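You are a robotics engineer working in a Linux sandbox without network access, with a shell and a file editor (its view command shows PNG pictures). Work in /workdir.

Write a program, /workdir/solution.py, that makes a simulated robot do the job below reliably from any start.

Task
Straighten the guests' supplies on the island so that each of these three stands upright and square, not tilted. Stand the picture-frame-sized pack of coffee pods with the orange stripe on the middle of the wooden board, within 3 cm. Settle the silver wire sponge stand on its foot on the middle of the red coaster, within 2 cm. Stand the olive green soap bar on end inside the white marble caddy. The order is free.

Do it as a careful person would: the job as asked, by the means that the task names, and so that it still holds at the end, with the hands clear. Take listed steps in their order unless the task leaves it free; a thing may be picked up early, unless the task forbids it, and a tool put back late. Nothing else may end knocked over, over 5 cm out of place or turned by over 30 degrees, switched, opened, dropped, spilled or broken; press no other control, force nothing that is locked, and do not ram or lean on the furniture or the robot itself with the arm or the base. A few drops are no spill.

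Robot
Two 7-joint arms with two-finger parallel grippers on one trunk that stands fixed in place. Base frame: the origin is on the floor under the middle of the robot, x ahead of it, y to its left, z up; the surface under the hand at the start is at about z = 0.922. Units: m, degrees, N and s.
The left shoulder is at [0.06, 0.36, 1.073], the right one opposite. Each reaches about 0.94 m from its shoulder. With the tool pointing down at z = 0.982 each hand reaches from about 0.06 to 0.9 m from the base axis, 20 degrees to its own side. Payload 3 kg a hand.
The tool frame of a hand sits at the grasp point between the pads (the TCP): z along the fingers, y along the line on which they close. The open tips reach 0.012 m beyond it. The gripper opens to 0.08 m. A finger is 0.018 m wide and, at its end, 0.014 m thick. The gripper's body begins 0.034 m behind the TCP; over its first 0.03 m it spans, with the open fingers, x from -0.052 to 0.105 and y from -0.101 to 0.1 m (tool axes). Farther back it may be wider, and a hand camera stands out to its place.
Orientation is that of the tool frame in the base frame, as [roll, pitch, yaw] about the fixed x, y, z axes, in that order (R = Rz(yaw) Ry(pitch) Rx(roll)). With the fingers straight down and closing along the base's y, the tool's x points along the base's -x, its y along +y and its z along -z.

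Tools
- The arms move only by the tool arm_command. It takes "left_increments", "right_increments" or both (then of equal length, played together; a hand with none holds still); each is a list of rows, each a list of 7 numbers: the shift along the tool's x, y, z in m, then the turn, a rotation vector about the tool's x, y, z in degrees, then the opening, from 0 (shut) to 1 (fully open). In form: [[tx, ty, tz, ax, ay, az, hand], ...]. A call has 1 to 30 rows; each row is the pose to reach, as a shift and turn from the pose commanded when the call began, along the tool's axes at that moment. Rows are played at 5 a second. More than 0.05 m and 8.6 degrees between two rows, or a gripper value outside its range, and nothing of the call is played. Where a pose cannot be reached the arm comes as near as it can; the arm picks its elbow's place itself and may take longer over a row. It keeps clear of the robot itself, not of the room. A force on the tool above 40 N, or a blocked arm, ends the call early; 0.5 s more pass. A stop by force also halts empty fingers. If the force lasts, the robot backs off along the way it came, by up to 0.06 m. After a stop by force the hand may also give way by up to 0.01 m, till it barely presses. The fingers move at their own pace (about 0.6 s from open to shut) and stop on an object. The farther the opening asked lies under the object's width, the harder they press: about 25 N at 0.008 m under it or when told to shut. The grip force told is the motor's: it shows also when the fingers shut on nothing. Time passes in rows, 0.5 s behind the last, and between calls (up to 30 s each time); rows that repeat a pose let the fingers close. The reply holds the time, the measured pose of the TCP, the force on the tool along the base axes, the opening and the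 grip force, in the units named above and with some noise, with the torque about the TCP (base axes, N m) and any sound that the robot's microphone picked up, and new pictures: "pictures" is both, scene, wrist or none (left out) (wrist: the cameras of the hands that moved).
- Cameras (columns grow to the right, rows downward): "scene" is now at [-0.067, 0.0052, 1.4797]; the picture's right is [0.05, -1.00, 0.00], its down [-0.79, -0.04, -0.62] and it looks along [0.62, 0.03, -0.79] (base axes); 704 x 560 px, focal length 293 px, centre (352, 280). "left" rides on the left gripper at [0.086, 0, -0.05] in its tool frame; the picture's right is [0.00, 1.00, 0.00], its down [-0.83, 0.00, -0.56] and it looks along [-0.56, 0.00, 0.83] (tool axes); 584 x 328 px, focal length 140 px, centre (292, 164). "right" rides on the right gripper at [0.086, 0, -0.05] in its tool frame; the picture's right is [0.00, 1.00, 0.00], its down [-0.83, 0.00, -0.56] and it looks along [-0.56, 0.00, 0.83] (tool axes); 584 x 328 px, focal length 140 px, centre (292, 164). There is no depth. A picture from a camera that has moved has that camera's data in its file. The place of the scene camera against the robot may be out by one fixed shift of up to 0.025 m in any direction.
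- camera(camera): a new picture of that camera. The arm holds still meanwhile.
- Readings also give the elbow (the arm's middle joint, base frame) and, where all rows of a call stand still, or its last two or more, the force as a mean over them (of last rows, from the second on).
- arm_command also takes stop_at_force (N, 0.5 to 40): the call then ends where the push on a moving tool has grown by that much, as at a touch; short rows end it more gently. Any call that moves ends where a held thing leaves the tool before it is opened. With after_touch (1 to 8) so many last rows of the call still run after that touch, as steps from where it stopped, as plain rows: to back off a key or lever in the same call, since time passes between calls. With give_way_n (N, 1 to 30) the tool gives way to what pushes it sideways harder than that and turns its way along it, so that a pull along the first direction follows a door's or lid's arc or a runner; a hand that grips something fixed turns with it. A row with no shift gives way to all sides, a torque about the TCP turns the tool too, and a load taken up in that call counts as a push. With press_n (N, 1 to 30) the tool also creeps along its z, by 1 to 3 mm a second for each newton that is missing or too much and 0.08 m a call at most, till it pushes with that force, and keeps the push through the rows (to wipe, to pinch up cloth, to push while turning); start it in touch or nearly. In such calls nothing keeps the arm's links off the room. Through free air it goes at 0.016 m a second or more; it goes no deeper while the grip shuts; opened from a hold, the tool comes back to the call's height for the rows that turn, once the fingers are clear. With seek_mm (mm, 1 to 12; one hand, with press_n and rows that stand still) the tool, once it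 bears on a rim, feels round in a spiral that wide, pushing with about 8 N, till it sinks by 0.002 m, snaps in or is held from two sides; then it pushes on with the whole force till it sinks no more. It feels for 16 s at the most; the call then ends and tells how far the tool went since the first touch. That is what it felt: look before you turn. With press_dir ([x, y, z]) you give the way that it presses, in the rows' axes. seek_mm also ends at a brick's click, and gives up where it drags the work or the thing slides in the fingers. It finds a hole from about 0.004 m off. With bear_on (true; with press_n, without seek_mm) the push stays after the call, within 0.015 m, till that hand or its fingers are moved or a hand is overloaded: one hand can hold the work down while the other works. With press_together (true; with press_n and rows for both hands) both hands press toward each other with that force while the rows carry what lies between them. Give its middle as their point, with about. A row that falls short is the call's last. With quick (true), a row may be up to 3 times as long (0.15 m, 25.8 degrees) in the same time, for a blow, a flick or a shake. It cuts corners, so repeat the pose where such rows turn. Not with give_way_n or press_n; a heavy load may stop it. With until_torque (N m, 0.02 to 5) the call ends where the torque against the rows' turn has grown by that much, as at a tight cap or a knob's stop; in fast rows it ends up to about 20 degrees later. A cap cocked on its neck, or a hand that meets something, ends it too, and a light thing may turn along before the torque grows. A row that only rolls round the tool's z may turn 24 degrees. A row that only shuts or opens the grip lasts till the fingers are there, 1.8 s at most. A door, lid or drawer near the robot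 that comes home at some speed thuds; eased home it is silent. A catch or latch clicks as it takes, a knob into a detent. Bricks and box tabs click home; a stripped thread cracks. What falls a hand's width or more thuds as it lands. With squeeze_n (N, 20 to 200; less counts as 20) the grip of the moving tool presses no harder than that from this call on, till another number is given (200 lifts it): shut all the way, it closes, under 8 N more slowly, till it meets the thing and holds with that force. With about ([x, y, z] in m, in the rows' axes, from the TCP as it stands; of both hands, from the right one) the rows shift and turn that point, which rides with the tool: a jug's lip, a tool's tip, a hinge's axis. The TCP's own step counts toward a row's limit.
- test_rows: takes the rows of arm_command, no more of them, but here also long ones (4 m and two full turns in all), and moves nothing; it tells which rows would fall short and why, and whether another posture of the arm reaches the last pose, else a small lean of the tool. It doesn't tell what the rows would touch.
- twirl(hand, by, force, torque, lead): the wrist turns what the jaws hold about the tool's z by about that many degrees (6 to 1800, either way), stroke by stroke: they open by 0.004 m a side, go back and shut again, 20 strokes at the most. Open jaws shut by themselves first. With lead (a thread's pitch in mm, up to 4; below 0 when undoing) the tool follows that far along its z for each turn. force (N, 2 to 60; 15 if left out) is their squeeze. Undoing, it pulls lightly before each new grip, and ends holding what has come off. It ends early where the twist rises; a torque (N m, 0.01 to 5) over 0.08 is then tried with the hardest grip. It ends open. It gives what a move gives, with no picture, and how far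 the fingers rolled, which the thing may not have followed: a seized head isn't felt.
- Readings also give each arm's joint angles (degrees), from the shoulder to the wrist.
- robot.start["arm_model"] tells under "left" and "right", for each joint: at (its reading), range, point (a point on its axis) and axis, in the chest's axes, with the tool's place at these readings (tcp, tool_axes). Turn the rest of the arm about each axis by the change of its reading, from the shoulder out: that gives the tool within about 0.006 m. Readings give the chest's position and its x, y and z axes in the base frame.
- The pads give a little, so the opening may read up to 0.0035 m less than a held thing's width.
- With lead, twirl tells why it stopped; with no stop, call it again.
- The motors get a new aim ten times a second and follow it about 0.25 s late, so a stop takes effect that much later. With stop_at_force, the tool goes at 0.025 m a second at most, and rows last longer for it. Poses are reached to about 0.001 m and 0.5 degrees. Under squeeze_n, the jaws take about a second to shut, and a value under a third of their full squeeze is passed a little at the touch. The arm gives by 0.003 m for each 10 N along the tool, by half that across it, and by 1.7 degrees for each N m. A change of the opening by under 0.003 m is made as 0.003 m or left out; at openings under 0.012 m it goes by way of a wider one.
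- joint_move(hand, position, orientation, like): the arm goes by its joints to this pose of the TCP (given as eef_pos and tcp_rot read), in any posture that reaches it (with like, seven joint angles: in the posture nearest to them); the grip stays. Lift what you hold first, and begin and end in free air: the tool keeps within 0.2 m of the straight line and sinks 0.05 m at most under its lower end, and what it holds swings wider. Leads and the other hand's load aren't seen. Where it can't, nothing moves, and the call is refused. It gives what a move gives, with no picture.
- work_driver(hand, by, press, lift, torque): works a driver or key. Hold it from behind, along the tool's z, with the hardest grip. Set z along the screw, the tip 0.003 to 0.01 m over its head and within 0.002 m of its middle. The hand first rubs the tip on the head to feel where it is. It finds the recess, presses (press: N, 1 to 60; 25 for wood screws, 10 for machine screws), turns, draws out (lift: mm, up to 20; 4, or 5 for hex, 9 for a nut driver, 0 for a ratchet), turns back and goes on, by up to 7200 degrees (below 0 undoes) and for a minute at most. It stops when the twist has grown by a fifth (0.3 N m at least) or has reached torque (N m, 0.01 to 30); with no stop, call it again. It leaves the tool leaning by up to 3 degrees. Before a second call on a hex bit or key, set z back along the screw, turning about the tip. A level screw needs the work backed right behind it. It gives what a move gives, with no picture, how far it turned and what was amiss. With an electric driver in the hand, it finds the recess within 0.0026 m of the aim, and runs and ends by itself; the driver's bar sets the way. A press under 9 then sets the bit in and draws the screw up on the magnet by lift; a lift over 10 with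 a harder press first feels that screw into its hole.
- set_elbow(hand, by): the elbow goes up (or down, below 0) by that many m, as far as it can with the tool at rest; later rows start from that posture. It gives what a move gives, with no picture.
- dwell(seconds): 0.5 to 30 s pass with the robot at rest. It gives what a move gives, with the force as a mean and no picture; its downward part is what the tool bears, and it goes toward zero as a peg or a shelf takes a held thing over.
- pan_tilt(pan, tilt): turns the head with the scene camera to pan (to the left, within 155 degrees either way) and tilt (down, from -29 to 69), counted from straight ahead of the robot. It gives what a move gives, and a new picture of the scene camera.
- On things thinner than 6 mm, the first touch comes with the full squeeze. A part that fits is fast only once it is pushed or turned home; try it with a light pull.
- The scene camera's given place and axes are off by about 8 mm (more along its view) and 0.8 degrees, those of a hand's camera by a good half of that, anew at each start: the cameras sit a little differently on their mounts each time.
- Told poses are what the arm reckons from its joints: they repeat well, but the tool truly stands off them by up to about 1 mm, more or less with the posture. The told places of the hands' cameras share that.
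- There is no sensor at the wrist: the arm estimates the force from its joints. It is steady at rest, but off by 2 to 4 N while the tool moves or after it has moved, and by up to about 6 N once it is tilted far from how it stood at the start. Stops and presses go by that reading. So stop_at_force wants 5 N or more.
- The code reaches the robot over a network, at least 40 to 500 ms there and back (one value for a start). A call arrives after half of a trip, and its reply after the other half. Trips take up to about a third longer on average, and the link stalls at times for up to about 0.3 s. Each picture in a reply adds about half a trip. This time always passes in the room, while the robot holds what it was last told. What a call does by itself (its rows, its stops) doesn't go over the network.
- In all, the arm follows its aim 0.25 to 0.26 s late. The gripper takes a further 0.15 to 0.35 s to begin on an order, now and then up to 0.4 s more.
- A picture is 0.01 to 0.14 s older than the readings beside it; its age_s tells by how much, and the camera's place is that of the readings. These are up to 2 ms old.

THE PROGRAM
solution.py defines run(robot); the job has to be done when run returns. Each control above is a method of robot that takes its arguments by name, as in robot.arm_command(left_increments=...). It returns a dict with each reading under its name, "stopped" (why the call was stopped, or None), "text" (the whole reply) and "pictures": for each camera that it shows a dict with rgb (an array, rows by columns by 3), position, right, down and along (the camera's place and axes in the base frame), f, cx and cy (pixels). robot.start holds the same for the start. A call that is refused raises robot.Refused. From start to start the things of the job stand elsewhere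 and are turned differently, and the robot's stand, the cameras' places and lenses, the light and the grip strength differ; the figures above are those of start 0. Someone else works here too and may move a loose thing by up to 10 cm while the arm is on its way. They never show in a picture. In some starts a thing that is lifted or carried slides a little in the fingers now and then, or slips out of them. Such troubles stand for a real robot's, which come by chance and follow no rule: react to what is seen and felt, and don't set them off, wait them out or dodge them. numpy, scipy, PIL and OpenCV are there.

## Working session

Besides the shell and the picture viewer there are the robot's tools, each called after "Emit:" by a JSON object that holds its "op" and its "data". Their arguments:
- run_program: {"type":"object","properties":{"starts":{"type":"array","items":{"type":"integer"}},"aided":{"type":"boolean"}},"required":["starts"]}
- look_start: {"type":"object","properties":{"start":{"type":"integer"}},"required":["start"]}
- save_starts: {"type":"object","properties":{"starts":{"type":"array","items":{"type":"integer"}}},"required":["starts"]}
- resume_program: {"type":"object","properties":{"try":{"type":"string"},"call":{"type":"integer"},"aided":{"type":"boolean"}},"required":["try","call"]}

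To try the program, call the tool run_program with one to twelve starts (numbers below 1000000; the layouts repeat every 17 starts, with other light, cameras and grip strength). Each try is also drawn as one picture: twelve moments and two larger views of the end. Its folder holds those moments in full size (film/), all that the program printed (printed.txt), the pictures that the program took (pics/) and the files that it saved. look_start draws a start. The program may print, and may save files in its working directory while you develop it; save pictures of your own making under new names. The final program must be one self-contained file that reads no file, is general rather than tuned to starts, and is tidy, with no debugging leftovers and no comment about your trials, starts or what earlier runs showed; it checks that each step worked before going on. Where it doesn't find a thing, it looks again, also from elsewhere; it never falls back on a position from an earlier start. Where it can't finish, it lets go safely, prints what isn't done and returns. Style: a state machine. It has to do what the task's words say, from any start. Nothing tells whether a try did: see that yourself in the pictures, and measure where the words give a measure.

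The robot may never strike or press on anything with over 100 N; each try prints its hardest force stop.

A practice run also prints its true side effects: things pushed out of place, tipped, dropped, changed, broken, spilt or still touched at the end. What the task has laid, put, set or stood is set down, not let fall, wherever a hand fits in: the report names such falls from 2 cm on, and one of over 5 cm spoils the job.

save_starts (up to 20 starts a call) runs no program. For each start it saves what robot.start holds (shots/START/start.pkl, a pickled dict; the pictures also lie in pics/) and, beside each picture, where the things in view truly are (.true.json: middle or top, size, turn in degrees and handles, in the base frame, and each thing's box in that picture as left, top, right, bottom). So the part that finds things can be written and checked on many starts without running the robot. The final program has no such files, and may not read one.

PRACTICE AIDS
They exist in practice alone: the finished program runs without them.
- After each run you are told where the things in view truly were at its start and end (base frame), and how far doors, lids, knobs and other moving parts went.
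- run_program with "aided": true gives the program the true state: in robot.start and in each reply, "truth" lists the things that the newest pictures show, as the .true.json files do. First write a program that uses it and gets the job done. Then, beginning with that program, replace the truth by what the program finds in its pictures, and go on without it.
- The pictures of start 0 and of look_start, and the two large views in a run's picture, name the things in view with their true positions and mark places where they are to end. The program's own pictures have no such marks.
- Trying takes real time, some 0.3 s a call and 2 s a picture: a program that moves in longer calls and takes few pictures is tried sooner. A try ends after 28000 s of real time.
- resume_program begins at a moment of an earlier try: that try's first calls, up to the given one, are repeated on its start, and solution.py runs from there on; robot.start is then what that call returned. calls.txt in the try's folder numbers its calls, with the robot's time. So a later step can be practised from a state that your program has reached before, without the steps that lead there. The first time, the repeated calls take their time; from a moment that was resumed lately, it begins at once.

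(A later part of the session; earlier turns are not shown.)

```bash
cd /workdir; wc -l src/*; cat src/a_head.py src/b_things.py src/c_view.py
```

```text
  145 src/a_head.py
  184 src/b_things.py
  179 src/c_view.py
  229 src/d_find.py
  192 src/e_rig.py
  202 src/f_plan.py
  324 src/g_job.py
 1455 total
"""Stand the pod pack on the board, the sponge stand on the coaster and the soap in the caddy.

Things are found by fitting outline models of them to the pictures of all three cameras.
A state machine (class Job) moves one thing at a time, looks again before each grip and each
set-down, and stands up whatever has fallen over.  Lengths are in metres and angles in degrees;
the shapes of the things and of the gripper are written in millimetres.
"""

import contextlib
import itertools
from collections import Counter
from dataclasses import dataclass, field, replace
from enum import Enum, auto
from functools import cached_property

import cv2
import numpy as np
from scipy import ndimage, optimize
from scipy.spatial import ConvexHull
from scipy.spatial.transform import Rotation

MM = 0.001
TABLE_Z = 0.922
TRAVEL_Z = TABLE_Z + 0.27        # an empty hand passes over everything at this height
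MIDDLE_OF_WORK = (0.45, 0.08, TABLE_Z)
FULL_GAP = 0.08
EMPTY_GAP = 0.001                # jaws shut farther than this hold nothing
HANDS = ("left", "right")
CAMERAS = (*HANDS, "scene")
X, Y, UP = np.eye(3)
FINGERS_DOWN = np.diag([-1.0, 1.0, -1.0])


# ------------------------------------------------------------------------------ geometry

def turn(axes, degrees):
    return Rotation.from_euler(axes, degrees, degrees=True).as_matrix()


def from_rotvec(radians):
    return Rotation.from_rotvec(radians).as_matrix()


def wrap(degrees, period=360.0):
    return (degrees + period / 2) % period - period / 2


def norm(vectors):
    return np.linalg.norm(vectors, axis=-1)


def unit(vectors):
    return vectors / (norm(vectors)[..., None] + 1e-12)


def ramp(values, zero, one):
    return np.clip((values - zero) / (one - zero), 0, 1)


def grid(*axes):
    """All combinations of the given values, one to a row."""
    return np.stack(np.meshgrid(*axes, indexing="ij"), -1).reshape(-1, len(axes))


def divide(path, count):
    """Points that cut a line of straight pieces into so many equal parts."""
    path = np.array(path, float)
    along = np.r_[0, np.cumsum(norm(np.diff(path, axis=0)))]
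    return np.column_stack([np.interp(np.linspace(0, along[-1], count + 1), along, column) for column in path.T])


class Pose:
    """A rigid frame with origin p and axes R (as columns), or an array of such frames."""

    def __init__(self, p=(0, 0, 0), R=np.eye(3)):
        p, R = np.asarray(p, float), np.asarray(R, float)
        shape = np.broadcast_shapes(p.shape[:-1], R.shape[:-2])
        self.p = np.broadcast_to(p, (*shape, 3)).copy()
        self.R = np.broadcast_to(R, (*shape, 3, 3)).copy()

    @staticmethod
    def join(poses):
        poses = list(poses)
        return Pose(np.concatenate([pose.p.reshape(-1, 3) for pose in poses]),
                    np.concatenate([pose.R.reshape(-1, 3, 3) for pose in poses]))

    def __len__(self):
        return len(self.p)

    def __getitem__(self, index):
        return Pose(self.p[index], self.R[index])

    def __matmul__(self, other):
        return Pose(self.p + (self.R @ other.p[..., None])[..., 0], self.R @ other.R)

    def __call__(self, points):
        """Points given in this frame (or in each of these frames), in the parent frame."""
        points = np.asarray(points)
        origin = self.p if points.ndim == 1 else self.p[..., None, :]
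        return points @ self.R.swapaxes(-1, -2) + origin

    def inverse(self):
        return Pose(R=self.R.swapaxes(-1, -2)) @ Pose(-self.p)

    def raised(self, by):
        return Pose(self.p + np.multiply.outer(by, UP), self.R)

    def backed(self, by):
        return self @ Pose(-by * UP)

    def at_least(self, z):
        return self.raised(np.maximum(z - self.p[..., 2], 0))

    def angle_to(self, other):
        return np.degrees(np.arccos(np.clip(((self.R * other.R).sum((-1, -2)) - 1) / 2, -1, 1)))

    @property
    def yaw(self):
        R = self.R
        return np.degrees(np.arctan2(R[..., 1, 0] - R[..., 0, 1], R[..., 0, 0] + R[..., 1, 1]))

    @property
    def tilt(self):
        return np.degrees(np.arccos(np.clip(self.R[..., 2, 2], -1, 1)))


def tool_pose(x, y, z, heading, pitch=0.0):
    """Fingers down, with the hand camera looking toward the heading."""
    return Pose([x, y, z], turn("z", heading) @ turn("y", pitch) @ FINGERS_DOWN)


def looking_at(point, x, y, z=TRAVEL_Z + 0.02):
    """The tool at the given place, with the point in clear sight of its camera."""
    way = point - (x, y, z)
    slope = np.degrees(np.arctan2(norm(way[:2]) + 0.086, 0.05 - way[2]))
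    return tool_pose(x, y, z, np.degrees(np.arctan2(way[1], way[0])), np.clip(25 - slope, -35, 15))


def box_distance(points, boxes):
    """Signed distance from each point to the nearest of some boxes (low corner, high corner)."""
    nearest = np.inf
    for low, high in boxes:
        beyond = np.maximum(low - points, points - high)
        nearest = np.minimum(nearest, norm(np.maximum(beyond, 0)) + np.minimum(beyond.max(-1), 0))
    return nearest


# ------------------------------------------------------------------------------ the things
#
# A thing's frame lies under its middle when it stands upright.  What it looks like is a table of
# marks, each a short piece of edge or a spot of colour: its point, its direction, two planes, its
# colour (-1 for an edge), its weight for an eye in front of just one plane and of both, and its
# toll.  Evidence under the toll counts against a pose; common colours have a high one.

COLOURS = {"red": 0.3, "orange": 0.3, "olive": 0.3, "dark": 0.6, "grey": 0.8, "wiry": 0.6, "wood": 0.9}
EDGE_TOLL = 0.18
ALL_ROUND = (0, 0, 0, 1)
MARK_STEP = 12.0
STOPPERS = ((-21, -17, 99), (-52, 14, 115))          # the tips of the two that stand in the caddy


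def mark(point, direction=X, planes=(ALL_ROUND,) * 2, colour=None, weights=(0, 1)):
    index = list(COLOURS).index(colour) if colour else -1
    return [*point, *direction, *planes[0], *planes[1], index, *weights, COLOURS.get(colour, EDGE_TOLL)]


def mark_weights(marks, eyes):
    first, second = (np.float32(eyes) @ marks[:, k:k + 3].T + marks[:, k + 3] > 0 for k in (6, 10))
    return (first ^ second) * marks[:, 15] + (first & second) * marks[:, 16]


def wire(path, step=MARK_STEP, **look):
    """Marks along a line."""
    ends = divide(path, round(norm(np.diff(path, axis=0)).sum() / step))
    return [mark((a + b) / 2, unit(b - a), **look) for a, b in zip(ends, ends[1:])]


def paint(triangle, plane, colour, step=MARK_STEP):
    """Spots of colour spread evenly over a triangle."""
    sides = triangle[1:] - triangle[0]
    count = round(norm(np.cross(*sides)) / (2 * step) ** 2)
    parts = np.outer(np.arange(count) + 0.4, (0.7549, 0.5698)) % 1
    parts = np.where(parts.sum(1, keepdims=True) > 1, 1 - parts, parts)
    return [mark(point, planes=(plane, plane), colour=colour) for point in triangle[0] + parts @ sides]


def solid(points, colour=None, stands_out=False, step=MARK_STEP):
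    """Marks of a convex body; if it stands out, its colour is not expected just around it."""
    hull, marks = ConvexHull(points), []
    for face, (corners, plane) in enumerate(zip(hull.points[hull.simplices], hull.equations)):
        if colour:
            marks += paint(corners, plane, colour, step)
        for corner, neighbour in enumerate(hull.neighbors[face]):
            ends, beside = np.delete(corners, corner, 0), hull.equations[neighbour]
            flatness = plane[:3] @ beside[:3]
            if neighbour > face and flatness < 0.999:
                marks += wire(ends, step, planes=(plane, beside), weights=(1, 0.5 * (flatness < 0.5)))
                if stands_out:
                    marks += wire(ends + 7 * unit(plane[:3] + beside[:3]), step, planes=(plane, beside),
                                  colour=colour, weights=(-0.5, 0))
    return marks


def block(x0, x1, y0, y1, z0, z1):
    return grid([x0, x1], [y0, y1], [z0, z1]).astype(float)


def ring(middle, radius, across=Y):
    angles = np.linspace(0, 2 * np.pi, 13)
    return middle + radius * (np.outer(np.cos(angles), X) + np.outer(np.sin(angles), across))


def slab(x, y, height, corner):
    return np.r_[block(-x, x, corner - y, y - corner, 0, height), block(corner - x, x - corner, -y, y, 0, height)]


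def pack_marks():
    front, not_behind = ((0, -1, 0, 10),) * 2, ((0, -1, 0, 30),) * 2
    marks = solid(block(-69, 69, 23.5, 26, 0, 164))
    marks += wire([(-69, 23.5, 143.5), (69, 23.5, 143.5)], planes=front)
    for z, colour in ((157, "orange"), (149, "orange"), (127, "grey")):
        marks += wire([(-66, 23.5, z), (66, 23.5, z)], 6, planes=front, colour=colour)
    for x, z in grid([-28, 28], [35, 90]):
        marks += wire(ring((x, 0, z), 14, UP), 8, planes=not_behind, colour="dark")
    return marks


def stand_marks():
    wires = [[(x, 8.5, z), (x, 36.5, z)] for x in (-38, 34) for z in (53, 109)]
    for y in (8.5, 36.5):
        wires += [[(x, y, 54), (x, y, 178)] for x in (-38, -2, 34)]
        wires += [[(-35, y, z), (31, y, z)] for z in (53, 80, 107, 133.5, 160, 183)]
    marks = solid(np.r_[ring((12.5, -12, 6), 18.5), ring((12.5, -12, 62), 18.5)], step=6)
    marks += solid(np.r_[ring((12.5, -12, 1), 26), ring((12.5, -12, 7), 22)], step=8)
    for path in wires:
        marks += wire(path) + wire(path, 24, colour="wiry")
    return marks


def soap_marks():
    points = np.r_[slab(30.5, 13.7, 82, 5) + 5 * UP, block(-25.5, 25.5, -8.7, 8.7, 0, 92)]
    return solid(points, "olive", stands_out=True, step=10)


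def caddy_marks():
    across = np.linspace(-1, 1, 9)
    rim = np.array([*[(80 * x, -48, 58 + 22 * x * x) for x in across],
                    *[(-80 * x, 48, 126 - 15 * x * x) for x in across], (-80, -48, 80)])
    feet = np.array([(-80, -48, 0), (80, -48, 0), (80, 48, 0), (-80, 48, 0)], float)
    tops = feet + np.outer([80, 80, 111, 111], UP)
    walls = [(0, -1, 0, -48), (1, 0, 0, -80), (0, 1, 0, -48), (-1, 0, 0, -80)]
    marks = wire(rim, 18) + wire(rim * (74 / 80, 42 / 48, 1), 18)
    for x, y, top in STOPPERS:
        marks += wire([(x, y, top - 35), (x, y, top - 23)], 1, planes=((0, -0.7, 0.7, -70),) * 2,
                      colour="dark", weights=(0, 2))
    for k, wall in enumerate(walls):
        lower = 20 * UP * (k == 0)
        marks += wire([feet[k], feet[k - 3]], planes=(wall, wall))
        marks += wire([feet[k], tops[k]], planes=(wall, walls[k - 1]), weights=(1, 0.5))
        marks += paint(np.array([feet[k], feet[k - 3], tops[k] - lower]), wall, "grey")
        marks += paint(np.array([tops[k - 3] - lower, tops[k] - lower, feet[k - 3]]), wall, "grey")
    return marks


def boxes_mm(*spans):
    return np.array([block(*span)[[0, -1]] for span in spans]) * MM


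def filled(box, step, inset=0.0):
    halves = np.maximum((box[1] - box[0]) / 2 - inset, 0)
    return box.mean(0) + grid(*[np.linspace(-half, half, int(np.ceil(2 * half / step)) + 1) for half in halves])


@dataclass(eq=False)
class Thing:
    name: str
    marks: list
    boxes: np.ndarray            # cover it, for collision checks
    least_fit: float             # score for each view's worth of marks, to count as seen
    period: float = 360          # it looks the same when turned by this much
    opaque: slice = field(default_factory=lambda: slice(None))   # the boxes that hide what is behind
    holds: tuple = ()            # point, turn of the jaws from its y axis, width there, extra cost
    squeeze: float = 40
    base: tuple = (0, 0, 0)      # the point that goes on the middle of its spot

    def __post_init__(self):
        self.marks = np.random.default_rng(0).permutation(np.array(self.marks, np.float32))
        self.marks[:, [0, 1, 2, 9, 13]] *= MM
        self.marks[:, 15:17] /= mark_weights(self.marks, np.array([[0.15, -0.3, 0.35]])).clip(0).mean()
        self.corners = np.concatenate([grid(*box.T) for box in self.boxes])
        self.middle = (self.corners.min(0) + self.corners.max(0)) / 2
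        self.skin = np.concatenate([filled(box, 0.03) for box in self.boxes])
        self.bulk = np.reshape([point for box in self.boxes[self.opaque]
                                for point in filled(box, 0.012, 0.006)], (-1, 3))

    def rests(self):
        """The ways in which it can lie or stand on a level top."""
        hull = ConvexHull(self.corners)
        normals, face = np.unique(hull.equations[:, :3].round(3), axis=0, return_inverse=True)
        a, b, c = hull.points[hull.simplices.T]
        areas = np.bincount(face, norm(np.cross(b - a, c - a)))
        return [Rotation.align_vectors(-UP, normal)[0].as_matrix() for normal in normals[areas > areas.max() / 8]]


PACK = Thing("pack of pods", pack_marks(), least_fit=0.12, squeeze=20,
             boxes=boxes_mm((-69, 69, 23.5, 26, 0, 164), (-66, 66, -26, 24, 0, 125)),
             holds=(((0, 24.8, 142), 0, 2.5, 0),))
STAND = Thing("sponge stand", stand_marks(), least_fit=0.07, opaque=slice(1, 3), base=(0.009, -0.008, 0),
              boxes=boxes_mm((-39.5, 35.5, 6.5, 38.5, 49, 185), (-6, 31, -30.5, 6.5, 0, 62),
                             (-13, 38, -23, -1, 0, 5), (2, 23, -38, 14, 0, 5)),
              holds=(((-2, 22.5, 157), 0, 32, 0), ((-2, 22.5, 163), 0, 32, 1.5), ((31, 22.5, 160), 0, 32, 3),
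                     ((-35, 22.5, 160), 0, 32, 3), ((-2, 36.5, 150), 90, 75, 10), ((12.5, -12, 38), 90, 38, 4),
                     *[((12.5, -12, 30), heading, 38, 5) for heading in range(0, 180, 30)]))
SOAP = Thing("soap bar", soap_marks(), boxes_mm((-31, 31, -14, 14, 0, 92)), least_fit=0.15, period=180,
             holds=(((0, 0, 80), 0, 28, 1), ((12, 0, 68), 0, 28, 0), ((-12, 0, 68), 0, 28, 0),
                    ((18, 0, 80), 0, 28, 3), ((-18, 0, 80), 0, 28, 3),
                    ((0, 5, 62), 90, 62, 3), ((0, -5, 62), 90, 62, 3)))
SOAP_TURNED_OVER = Pose(2 * SOAP.middle, turn("x", 180))
BOARD = Thing("wooden board", solid(slab(170, 110, 22, 8)), boxes_mm((-170, 170, -110, 110, 0, 22)),
              least_fit=0.2, period=180, opaque=slice(0))
COASTER = Thing("coaster", solid(slab(34, 34, 5, 5), "red", stands_out=True, step=8),
                boxes_mm((-34, 34, -34, 34, 0, 5)), least_fit=0.12, period=90, opaque=slice(0))
CADDY = Thing("caddy", caddy_marks(), least_fit=0.14, opaque=slice(1, None), boxes=boxes_mm(
    (-80, 80, -48, 48, 0, 7), (-80, 80, 42, 48, 0, 125),
    (-50, 50, -48, -42, 0, 64), (-80, -50, -48, -42, 0, 78), (50, 80, -48, -42, 0, 78),
    *[(x, x + 6, y, y + 24, 0, 102 + y / 3) for x in (-80, 74) for y in range(-48, 48, 24)],
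    *[(x - r, x + r, y - r, y + r, 0, top - under) for x, y, top in STOPPERS for r, under in ((6, 0), (13, 20))]))
THINGS = (COASTER, SOAP, PACK, CADDY, BOARD, STAND)
TASKS = {PACK: (BOARD, (0, 0, 0.022)), SOAP: (CADDY, (0.028, 0, 0.007)), STAND: (COASTER, (0, 0, 0.005))}


# ------------------------------------------------------------------------------ pictures

DIRECTIONS = 8                   # of edges, told apart in a picture
LEVELS = 5                       # of ever coarser copies of its evidence
WOOD_TONES = (4.9, 0.46, 0.125)
CELL = 0.002
TOP = np.stack(np.meshgrid(np.arange(0.1, 0.95, CELL), np.arange(-0.5, 0.7, CELL), TABLE_Z,
                           indexing="ij"), -1)[:, :, 0]


def blur(image, sigma):
    return cv2.GaussianBlur(image, (0, 0), sigma)


class View:
    """One picture with the pose of its camera and of the robot."""

    def __init__(self, camera, picture, rig):
        self.camera, self.mounts, self.body = camera, rig.mounts, rig.body(camera)
        self.rgb = np.ascontiguousarray(picture["rgb"])
        self.height, self.width = self.rgb.shape[:2]
        self.lens = np.array([[picture["f"], 0, picture["cx"] - 0.5],
                              [0, picture["f"], picture["cy"] - 0.5], [0, 0, 1]])
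        axes = np.column_stack([picture["right"], picture["down"], picture["along"]])
        self.told = Pose(picture["position"], Rotation.from_matrix(axes).as_matrix())

    @property
    def pose(self):
        return self.told @ self.mounts[self.camera]

    def project(self, points):
        """Pixels and depths of points."""
        seen = self.pose.inverse()(points) @ self.lens.T
        return (seen[..., :2] / np.maximum(seen[..., 2:], MM)).astype(np.float32), seen[..., 2]

    def rays(self, pixels):
        return np.column_stack([pixels, np.ones(len(pixels))]) @ (self.pose.R @ np.linalg.inv(self.lens)).T

    def on_wood(self, pixels):
        """Where the rays through the pixels meet the island's top, and where the level of the board's."""
        eye, rays = self.pose.p, self.rays(pixels)
        return eye + np.multiply.outer(TABLE_Z - eye[2] + BOARD.boxes[0, :, 2], rays / rays[:, 2:])

    @cached_property
    def robot_cover(self):
        """How deep the camera sees at each pixel before it meets the robot."""
        rows, columns = np.arange(1, self.height, 3), np.arange(1, self.width, 3)
        rays = np.float32(unit(self.rays(grid(rows, columns)[:, ::-1])))
        depths, forward = np.full(len(rays), 9, np.float32), rays @ self.pose.R[:, 2]
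        for way, radius in zip(np.float32(self.body[:, :3] - self.pose.p), self.body[:, 3]):
            hit = rays @ way > np.sqrt(max(way @ way - radius ** 2, 0))
            depths[hit] = np.minimum(depths[hit], forward[hit] * norm(way) + 0.005)
        depths = cv2.resize(depths.reshape(len(rows), -1), (self.width, self.height),
                            interpolation=cv2.INTER_NEAREST)
        if self.camera in HANDS:
            depths[round(0.86 * self.height):] = 0          # the gripper's own body
        return depths

    def cover(self, balls):
        """How deep the camera sees at each pixel, past the robot and some small balls."""
        depths, balls = np.full_like(self.robot_cover, 9), np.reshape(balls, (-1, 4))
        pixels, depth = self.project(balls[:, :3])
        stretch = np.sqrt(norm(balls[:, :3] - self.told.p) / abs(depth))
        for k in np.argsort(-depth):
            if depth[k] > 1.2 * balls[k, 3]:
                radius = round(self.lens[0, 0] * balls[k, 3] * stretch[k] / depth[k])
                cv2.circle(depths, np.rint(pixels[k]).astype(int).tolist(), radius, depth[k] + 0.005, -1)
        return np.minimum(depths, self.robot_cover)

    def shows(self, points, balls=()):
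        """Pixels of a sheet of points, and which of them the robot and the balls leave in sight."""
        pixels, depth = self.project(points)
        return pixels, (depth > 0) & (cv2.remap(self.cover(balls), pixels, None, cv2.INTER_NEAREST) > depth)

    @cached_property
    def tones(self):
        """Lightness, warmth and redness against the wooden top; warm or cold light leaves redness alone."""
        red, green, blue = cv2.split(np.log(blur(self.rgb.astype(np.float32), 0.7) + 6))
        tones = np.dstack([(red + green) / 2, green - blue, red - green - 0.4 * (green - blue)])
        pixels, shows = self.shows(TOP[::8, ::8])
        samples = cv2.remap(tones, pixels, None, cv2.INTER_NEAREST)[shows]
        samples = samples[(abs(samples - WOOD_TONES) < (0.8, 0.2, 0.12)).all(1)]
        return cv2.split(tones - np.median([*samples, *[WOOD_TONES] * 9], 0).astype(np.float32))

    def colours(self):
        """How well each pixel fits each of the COLOURS, from 0 to 1."""
        light, warmth, redness = self.tones
        plain = ramp(abs(redness), 0.2, 0.1)
        return {"grey": plain * ramp(warmth, -0.15, -0.3) * ramp(light, -0.9, -0.6),
                "dark": ramp(light, -0.35, -0.6) * ramp(redness, 0.2, 0.1),
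                "red": ramp(redness, 0.4, 0.8),
                "orange": ramp(redness, 0.1, 0.25) * ramp(redness, 0.9, 0.7),
                "olive": ramp(redness, -0.09, -0.17) * ramp(warmth, -0.6, -0.45) * ramp(abs(light + 0.3), 0.75, 0.55),
                "wood": plain * ramp(warmth, -0.3, -0.15) * ramp(light, -0.7, -0.4),
                "wiry": ramp(blur(abs(light - cv2.medianBlur(light, 5)), 1.2), 0.02, 0.07)}

    def edges(self):
        """How clearly an edge passes each pixel in each of the DIRECTIONS, from 0 to 1."""
        image = np.dstack(self.tones) * np.float32([1, 0.8, 2])
        dx, dy = (cv2.Scharr(image, -1, *order, scale=1 / 32) for order in ((1, 0), (0, 1)))
        a, b = blur((dx * dx - dy * dy).sum(-1), 0.8), blur((2 * dx * dy).sum(-1), 0.8)
        energy = np.hypot(a, b) + 1e-9
        slope = np.sqrt(energy)
        strength = 1.5 * slope / (slope + 0.012 + 1.5 * blur(slope, 4))
        return [np.minimum(strength, 1) * np.maximum((a * np.cos(angle) + b * np.sin(angle)) / energy, 0) ** 3
                for angle in np.linspace(0, 2 * np.pi, DIRECTIONS, endpoint=False, dtype=np.float32)]

    @cached_property
    def evidence(self):
        """All edge and colour maps one under another, with their coarser levels side by side."""
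        edges, colours = np.dstack(self.edges()), np.dstack([*map(self.colours().get, COLOURS)])
        sheet = np.zeros((DIRECTIONS + len(COLOURS), self.height, 2 * self.width), np.uint8)
        for level in range(LEVELS):
            clutter = blur(edges.mean(-1), 2)[..., None]
            maps = np.dstack([1.6 * (blur(edges, 0.6) - clutter), colours]).transpose(2, 0, 1)
            left = int(2 * self.width * (1 - 0.5 ** level))
            sheet[:, :maps.shape[1], left:left + maps.shape[2]] = np.clip(100 * maps + 80, 0, 255)
            edges, colours = cv2.dilate(edges, None)[::2, ::2], blur(colours, 0.8)[::2, ::2]
        return np.vstack(sheet)

    def from_above(self, balls=()):
        """The grain of the island's top as seen from straight above, where it shows, and where it is wood."""
        pixels, shows = self.shows(TOP, balls)
        light = cv2.remap(self.tones[0], pixels, None, cv2.INTER_CUBIC)
        wood = cv2.remap(self.colours()["wood"], pixels, None, cv2.INTER_LINEAR) > 0.3
        return blur(light, 1.0) - blur(light, 4), shows, shows & wood


def match_grain(first, second, shared, reach, half=14):
    """Patches of one top view found again in another: both places, and the weight of each direction."""
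    shared = ndimage.minimum_filter(shared, 2 * half + 7)
    span, found = half + reach, []
    for row, column in grid(*[np.arange(span, size - span, half + 4) for size in shared.shape]):
        if not shared[row, column]:
            continue
        fit = cv2.matchTemplate(second[row - span:row + span + 1, column - span:column + span + 1],
                                first[row - half:row + half + 1, column - half:column + half + 1],
                                cv2.TM_CCOEFF_NORMED)
        i, j = np.unravel_index(fit.argmax(), fit.shape)
        if fit[i, j] < 0.6 or not (0 < i < 2 * reach and 0 < j < 2 * reach):
            continue
        peak = fit[i - 1:i + 2, j - 1:j + 2].astype(float)
        slope = np.array([peak[2, 1] - peak[0, 1], peak[1, 2] - peak[1, 0]]) / 2
        mixed = (peak[0, 2] + peak[2, 0] - peak[0, 0] - peak[2, 2]) / 4
        sharpness = np.array([[-np.diff(peak[:, 1], 2)[0], mixed], [mixed, -np.diff(peak[1], 2)[0]]])
        if np.linalg.eigvalsh(sharpness)[0] > 1e-3:
            shift = np.clip(np.linalg.solve(sharpness, slope), -1, 1) + (i - reach, j - reach)
            found.append((TOP[row, column], TOP[row, column] + (*shift * CELL, 0),
                          np.linalg.cholesky(sharpness / (1.05 - fit[i, j])).T))
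    return [np.array(part) for part in zip(*found)]


def calibrate(views, mounts):
    """Correct the cameras' mounts so that all views agree on the grain of the top."""
    leeway = np.repeat([(0.004, 0.008), (0.004, 0.008), (0.015, 0.014)], 3)

    def misfits(errors, pairs):
        for camera, error in zip(CAMERAS, errors.reshape(-1, 6)):
            mounts[camera] = Pose(error[:3], from_rotvec(error[3:]))
        parts = [0.5 * errors / leeway]
        for a, b, in_a, in_b, weights in pairs:
            low, high = np.einsum("nij,knj->kni", weights, (a.on_wood(in_a) - b.on_wood(in_b))[..., :2] / CELL)
            parts.append(np.where((norm(low) < norm(high))[:, None], low, high).ravel())
        return np.concatenate(parts)

    errors = np.zeros_like(leeway)
    for reach in (22, 6, 4):
        pairs = []
        tops = [(view, *view.from_above()) for view in views]
        for (a, grain_a, _, wood_a), (b, grain_b, _, wood_b) in itertools.combinations(tops, 2):
            if norm(a.told.p - b.told.p) > 0.02:
                if found := match_grain(grain_a, grain_b, wood_a & wood_b, reach):
                    pairs.append((a, b, a.project(found[0])[0], b.project(found[1])[0], found[2]))
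        for outlier in (reach / 4, 0.5):
            errors = optimize.least_squares(misfits, errors, args=(pairs,), loss="cauchy", f_scale=outlier,
                                            x_scale=leeway, ftol=1e-4).x
        misfits(errors, [])
```

```bash
cd /workdir; cat src/d_find.py
```

```text
# ------------------------------------------------------------------------------ finding things

ANY_WAY = np.eye(6)              # shifts along x, y, z and turns about them
ON_THE_LEVEL = ANY_WAY[[0, 1, 5]]
SLIDES = np.array([0.008, 0.003, 0.008, 0.12, 0.25, 0.06])      # how far a held thing may go in each way
SEARCH_STEP = 0.016
WHOLE_TOP = grid(np.arange(0.12, 0.88, SEARCH_STEP), np.arange(-0.45, 0.6, SEARCH_STEP), [TABLE_Z])


def bulk_of(places):
    return [(*point, 0.008) for thing, place in places.items() for point in place(thing.bulk)]


@dataclass
class Fit:
    pose: Pose
    score: float
    sight: float                 # how many views' worth of marks were in sight


class Search:
    """Rates and improves guesses at the pose of one thing in some views."""

    def __init__(self, thing, views, places):
        self.thing, self.views = thing, views
        self.others = {other: place for other, place in places.items() if other is not thing}
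        self.covers = [view.cover(bulk_of(self.others)) for view in views]
        self.random = np.random.default_rng(0)

    def rate_in(self, view, cover, poses, parents, slack, marks):
        """For each pose: the evidence on the marks in sight, and their weight."""
        points, directions = marks[:, :3], marks[:, 3:6]
        seen = view.pose.inverse() @ poses
        projection = np.float32(view.lens @ np.dstack([seen.R, seen.p]))
        u, v, depth = (projection[:, k, :3] @ points.T + projection[:, k, 3:] for k in range(3))
        depth = np.maximum(depth, 1e-4)
        u, v = u / depth, v / depth
        eyes = parents.inverse()(view.pose.p)
        weight = mark_weights(marks, eyes)
        weight *= (cv2.remap(cover, u, v, cv2.INTER_NEAREST) > depth) & (depth > 0.02)

        lines = np.float32(np.dstack([seen.R, np.cross(seen.p[..., None], seen.R, axis=1)]))
        moments = np.hstack([np.cross(points, directions), directions]).T
        angle = cv2.phase(lines[:, 0] @ moments, lines[:, 1] @ moments)
        direction = (angle * (DIRECTIONS / np.pi) + 0.5).astype(np.uint8) % DIRECTIONS
        channel = np.where(marks[:, 14] < 0, direction, marks[:, 14] + DIRECTIONS)
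        pixels = slack * view.lens[0, 0] / np.maximum(seen(self.thing.middle)[:, 2:], 0.05)
        scale = np.float32(0.5 ** np.clip(np.rint(np.log2(pixels)), 0, LEVELS - 1))
        evidence = cv2.remap(view.evidence, u * scale + np.floor(2 * view.width * (1 - scale)),
                             v * scale + channel * view.height, cv2.INTER_LINEAR)
        gain, weight = ((evidence - np.float32(80)) * weight).sum(1) / 100, weight.clip(0)
        sharpness = ramp(view.lens[0, 0] * MM / norm(eyes - self.thing.middle), 0.15, 0.38)
        return sharpness * [gain - weight @ marks[:, 17], weight.sum(1)]

    def tally(self, poses, slack, count=None, parents=None):
        marks, parents = self.thing.marks[:count], parents or poses
        return np.hstack([sum(self.rate_in(view, cover, poses[k:k + 2000], parents[k:k + 2000], slack, marks)
                              for view, cover in zip(self.views, self.covers))
                          for k in range(0, len(poses), 2000)]) / len(marks)

    def rate(self, poses, slack, **options):
        return self.tally(poses, slack, **options)[0]

    def distinct(self, poses, slack, count):
        """The best poses, leaving out each that is much like a better one."""
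        overlap = ramp(clearance(poses(self.thing.corners), 0, self.others), -slack - 0.002, -slack - 0.006)
        poses, chosen = poses[np.argsort(overlap - self.rate(poses, slack))], []
        while len(poses) and len(chosen) < count:
            chosen.append(poses[0])
            poses = poses[(norm(poses(self.thing.middle) - poses[0](self.thing.middle)) > 0.015)
                          | (poses.angle_to(poses[0]) > 18)]
        return Pose.join(chosen)

    def improve(self, poses, freedom, slack, rounds=3, tries=40):
        """Climb from each pose, by shifts and turns in the span of the rows of freedom."""
        middle, size = self.thing.middle, norm(self.thing.marks[:, :3].std(0))
        for shrink in 0.7 ** np.arange(rounds):
            steps = self.random.normal(0, slack * shrink, (tries // 2, len(freedom))) @ freedom
            steps = np.r_[steps, -steps]

            def stepped(starts, by):
                R = from_rotvec(by[:, 3:] / size) @ starts.R
                return Pose(starts(middle) + by[:, :3] - R @ middle, R)

            parents = poses[np.repeat(np.arange(len(poses)), tries)]
            scores = self.rate(stepped(parents, np.tile(steps, (len(poses), 1))), slack, parents=parents)
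            scores = scores.reshape(len(poses), tries)
            poses = stepped(poses, steps[np.argsort(-scores)[:, :tries // 8]].mean(1))
        return poses

    def best(self, guesses, freedom, slack=0.008):
        """The best pose near any of the guesses, and its score."""
        guesses = guesses[np.argsort(-self.rate(guesses, slack, count=70))[:600 + len(guesses) // 30]]
        poses = self.distinct(guesses, slack, 16)
        for finer, count in ((0.006, 5), (0.003, 2), (0.0015, 1)):
            poses = self.improve(poses, freedom, finer)
            poses = self.distinct(poses, finer / 2, count)
        return self.fit(poses[0])

    def leaning(self, pose, count=8000):
        """The best fit in any attitude at about the place of a pose."""
        middle = self.thing.middle
        for swing, shift in ((2.0, 0.012), (0.3, 0.006), (0.12, 0.003)):
            axes = from_rotvec(self.random.normal(0, swing, (count, 3))) @ pose.R
            guesses = Pose(pose(middle) + self.random.normal(0, shift, (count, 3)) - axes @ middle, axes)
            guesses = guesses.raised(np.maximum(TABLE_Z - guesses(self.thing.corners)[..., 2].min(1), 0))
            fits = self.best(guesses, ANY_WAY, slack=0.003 + shift / 3), self.fit(pose)
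            pose = max(fits, key=lambda fit: fit.score).pose
        return self.fit(pose)

    def fit(self, pose):
        return Fit(pose, *self.tally(Pose.join([pose]), 0.0015)[:, 0])

    def convincing(self, fit, doubt=1.0):
        return fit.score > doubt * self.thing.least_fit * max(fit.sight, len(self.views) / 2 - 0.75)


def around(point, radius, step=SEARCH_STEP):
    """Spots on the top near a point."""
    line = step * np.arange(-round(radius / step), round(radius / step) + 1)
    offsets = grid(line, line, [0])
    return (*point[:2], TABLE_Z) + offsets[norm(offsets) < radius + step / 2]


class Scene:
    """What is known of the island: where the things are, and where its top is free."""

    def __init__(self):
        self.places = {}
        self.lost = dict.fromkeys(THINGS)           # with the pose in which each was last known
        self.steady = set()                         # things that were lost to sight but had not moved
        self.room_map = None

    def middle(self, thing):
        return self.places[thing](thing.middle)

    def lose(self, thing):
        self.lost[thing] = self.places.pop(thing)

    def has_left(self, thing, place):
        return thing in self.lost or norm(self.places[thing](thing.corners) - place(thing.corners)).max() > 0.012

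    def chart(self, views):
        """Note how far each spot of the top is from its edge and from the clutter on it."""
        shows, wood = np.sum([view.from_above(bulk_of(self.places))[1:] for view in views], 0)
        bare = wood > 0.3 * shows
        for thing, place in self.places.items():
            outline = [(thing.corners.min(0) - UP, thing.corners.max(0))]
            bare |= box_distance(place.inverse()(TOP), outline) < 0.025
        self.room_map = CELL * ndimage.distance_transform_edt(ndimage.binary_closing(bare, iterations=3))

    def room(self, points):
        cells = (points - TOP[0, 0])[..., :2] / CELL
        return ndimage.map_coordinates(self.room_map, np.moveaxis(cells, -1, 0), order=0)

    def island(self):
        """Spots all over the charted top."""
        inland = WHOLE_TOP[self.room(WHOLE_TOP) > self.room_map.max() / 2]
        return WHOLE_TOP[norm(WHOLE_TOP[:, None] - inland).min(1) < self.room_map.max() / 2 + 0.03]

    def ground(self, thing, points):
        """The height of what the thing would stand on at the points."""
        heights = np.zeros(np.shape(points)[:-1])
        for support, _ in TASKS.values():
            if thing in TASKS and support in self.places:
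                size = support.boxes[0, 1]
                inside = (abs(self.places[support].inverse()(points)) < size)[..., :2].all(-1)
                heights = np.maximum(heights, inside * size[2])
        return TABLE_Z + heights

    def guesses(self, thing, spots, rests):
        """The thing with its middle over each spot, at rest in each way and turned all round."""
        poses = []
        for rest in rests:
            axes = turn("z", np.arange(0, thing.period, 15)[:, None]) @ rest
            sheet = Pose.join([Pose(spots[:, None] - axes @ thing.middle, axes)])
            low = sheet.p[:, 2] + (thing.corners @ rest[2]).min()
            poses.append(sheet.raised(self.ground(thing, sheet(thing.middle)) - low))
        return Pose.join(poses)

    def find(self, thing, views, spots, fallen, doubt=1.0):
        """Search the spots for a lost thing; if it may have fallen, also as it would lie or lean."""
        search = Search(thing, views, self.places)
        guesses = self.guesses(thing, spots, thing.rests() if fallen else [np.eye(3)])
        fit = search.best(guesses, ON_THE_LEVEL)
        if fallen:
            free = search.leaning(search.best(guesses, ANY_WAY).pose)
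            slight = abs(free.pose.R[2]) @ abs(fit.pose.R[2]) > 0.99
            fit = free if free.score > (1.3 if slight else 1.08) * fit.score + 0.01 * fit.sight else fit
        if search.convincing(fit, doubt):
            self.places[thing] = self.same_way_up(thing, fit.pose, self.lost.pop(thing))

    @staticmethod
    def same_way_up(thing, pose, before):
        """The soap's ends look alike: its foot is the lower one, or the one that it has toppled from."""
        if thing is not SOAP:
            return pose
        both = Pose.join([pose, pose @ SOAP_TURNED_OVER])
        return both[np.argmin(both.tilt if before is None or both.tilt.min() < 50 else norm(both.p - before.p))]

    def follow(self, views, things, focus=None):
        """Check that the things are where they were, and follow or lose those that are not."""
        for thing in [thing for thing in things if thing in self.places]:
            search, place = Search(thing, views, self.places), self.places[thing]
            old, near = search.fit(place), search.best(Pose.join([place]), ON_THE_LEVEL)
            far = search.best(self.guesses(thing, around(self.middle(thing), 0.12), [place.R]), ON_THE_LEVEL)
            if old.sight < 0.7 and thing is not focus:
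                continue
            new = far if far.score > 1.2 * near.score + 0.03 else near
            if not search.convincing(new, doubt=0.5 if new is near else 1):
                if thing not in self.steady:
                    self.lose(thing)
            elif old.score < (0.95 if thing is focus else 0.7) * new.score:
                self.places[thing] = new.pose

    def follow_in_hand(self, views, thing, tool, askew):
        """Correct the place of a held thing if it has slid or swung; False if it is not seen there."""
        search, place = Search(thing, views, self.places), self.places[thing]
        free = range(6) if askew else [0, 2, 4]
        freedom = np.kron(np.eye(2), tool.R.T)[free]
        slides = search.random.normal(0, SLIDES[free], (6000, len(free))) @ freedom
        swung = Pose(tool.p + slides[:, :3], from_rotvec(slides[:, 3:])) @ Pose(place.p - tool.p, place.R)
        old = search.fit(place)
        new = search.best(swung.raised(search.random.uniform(-0.03, 0, len(swung))), freedom, slack=0.004)
        if search.convincing(new) and new.score > 1.15 * old.score + 0.01 * old.sight:
            self.places[thing] = new.pose
        return search.convincing(new) or search.convincing(old, doubt=0.5)
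```

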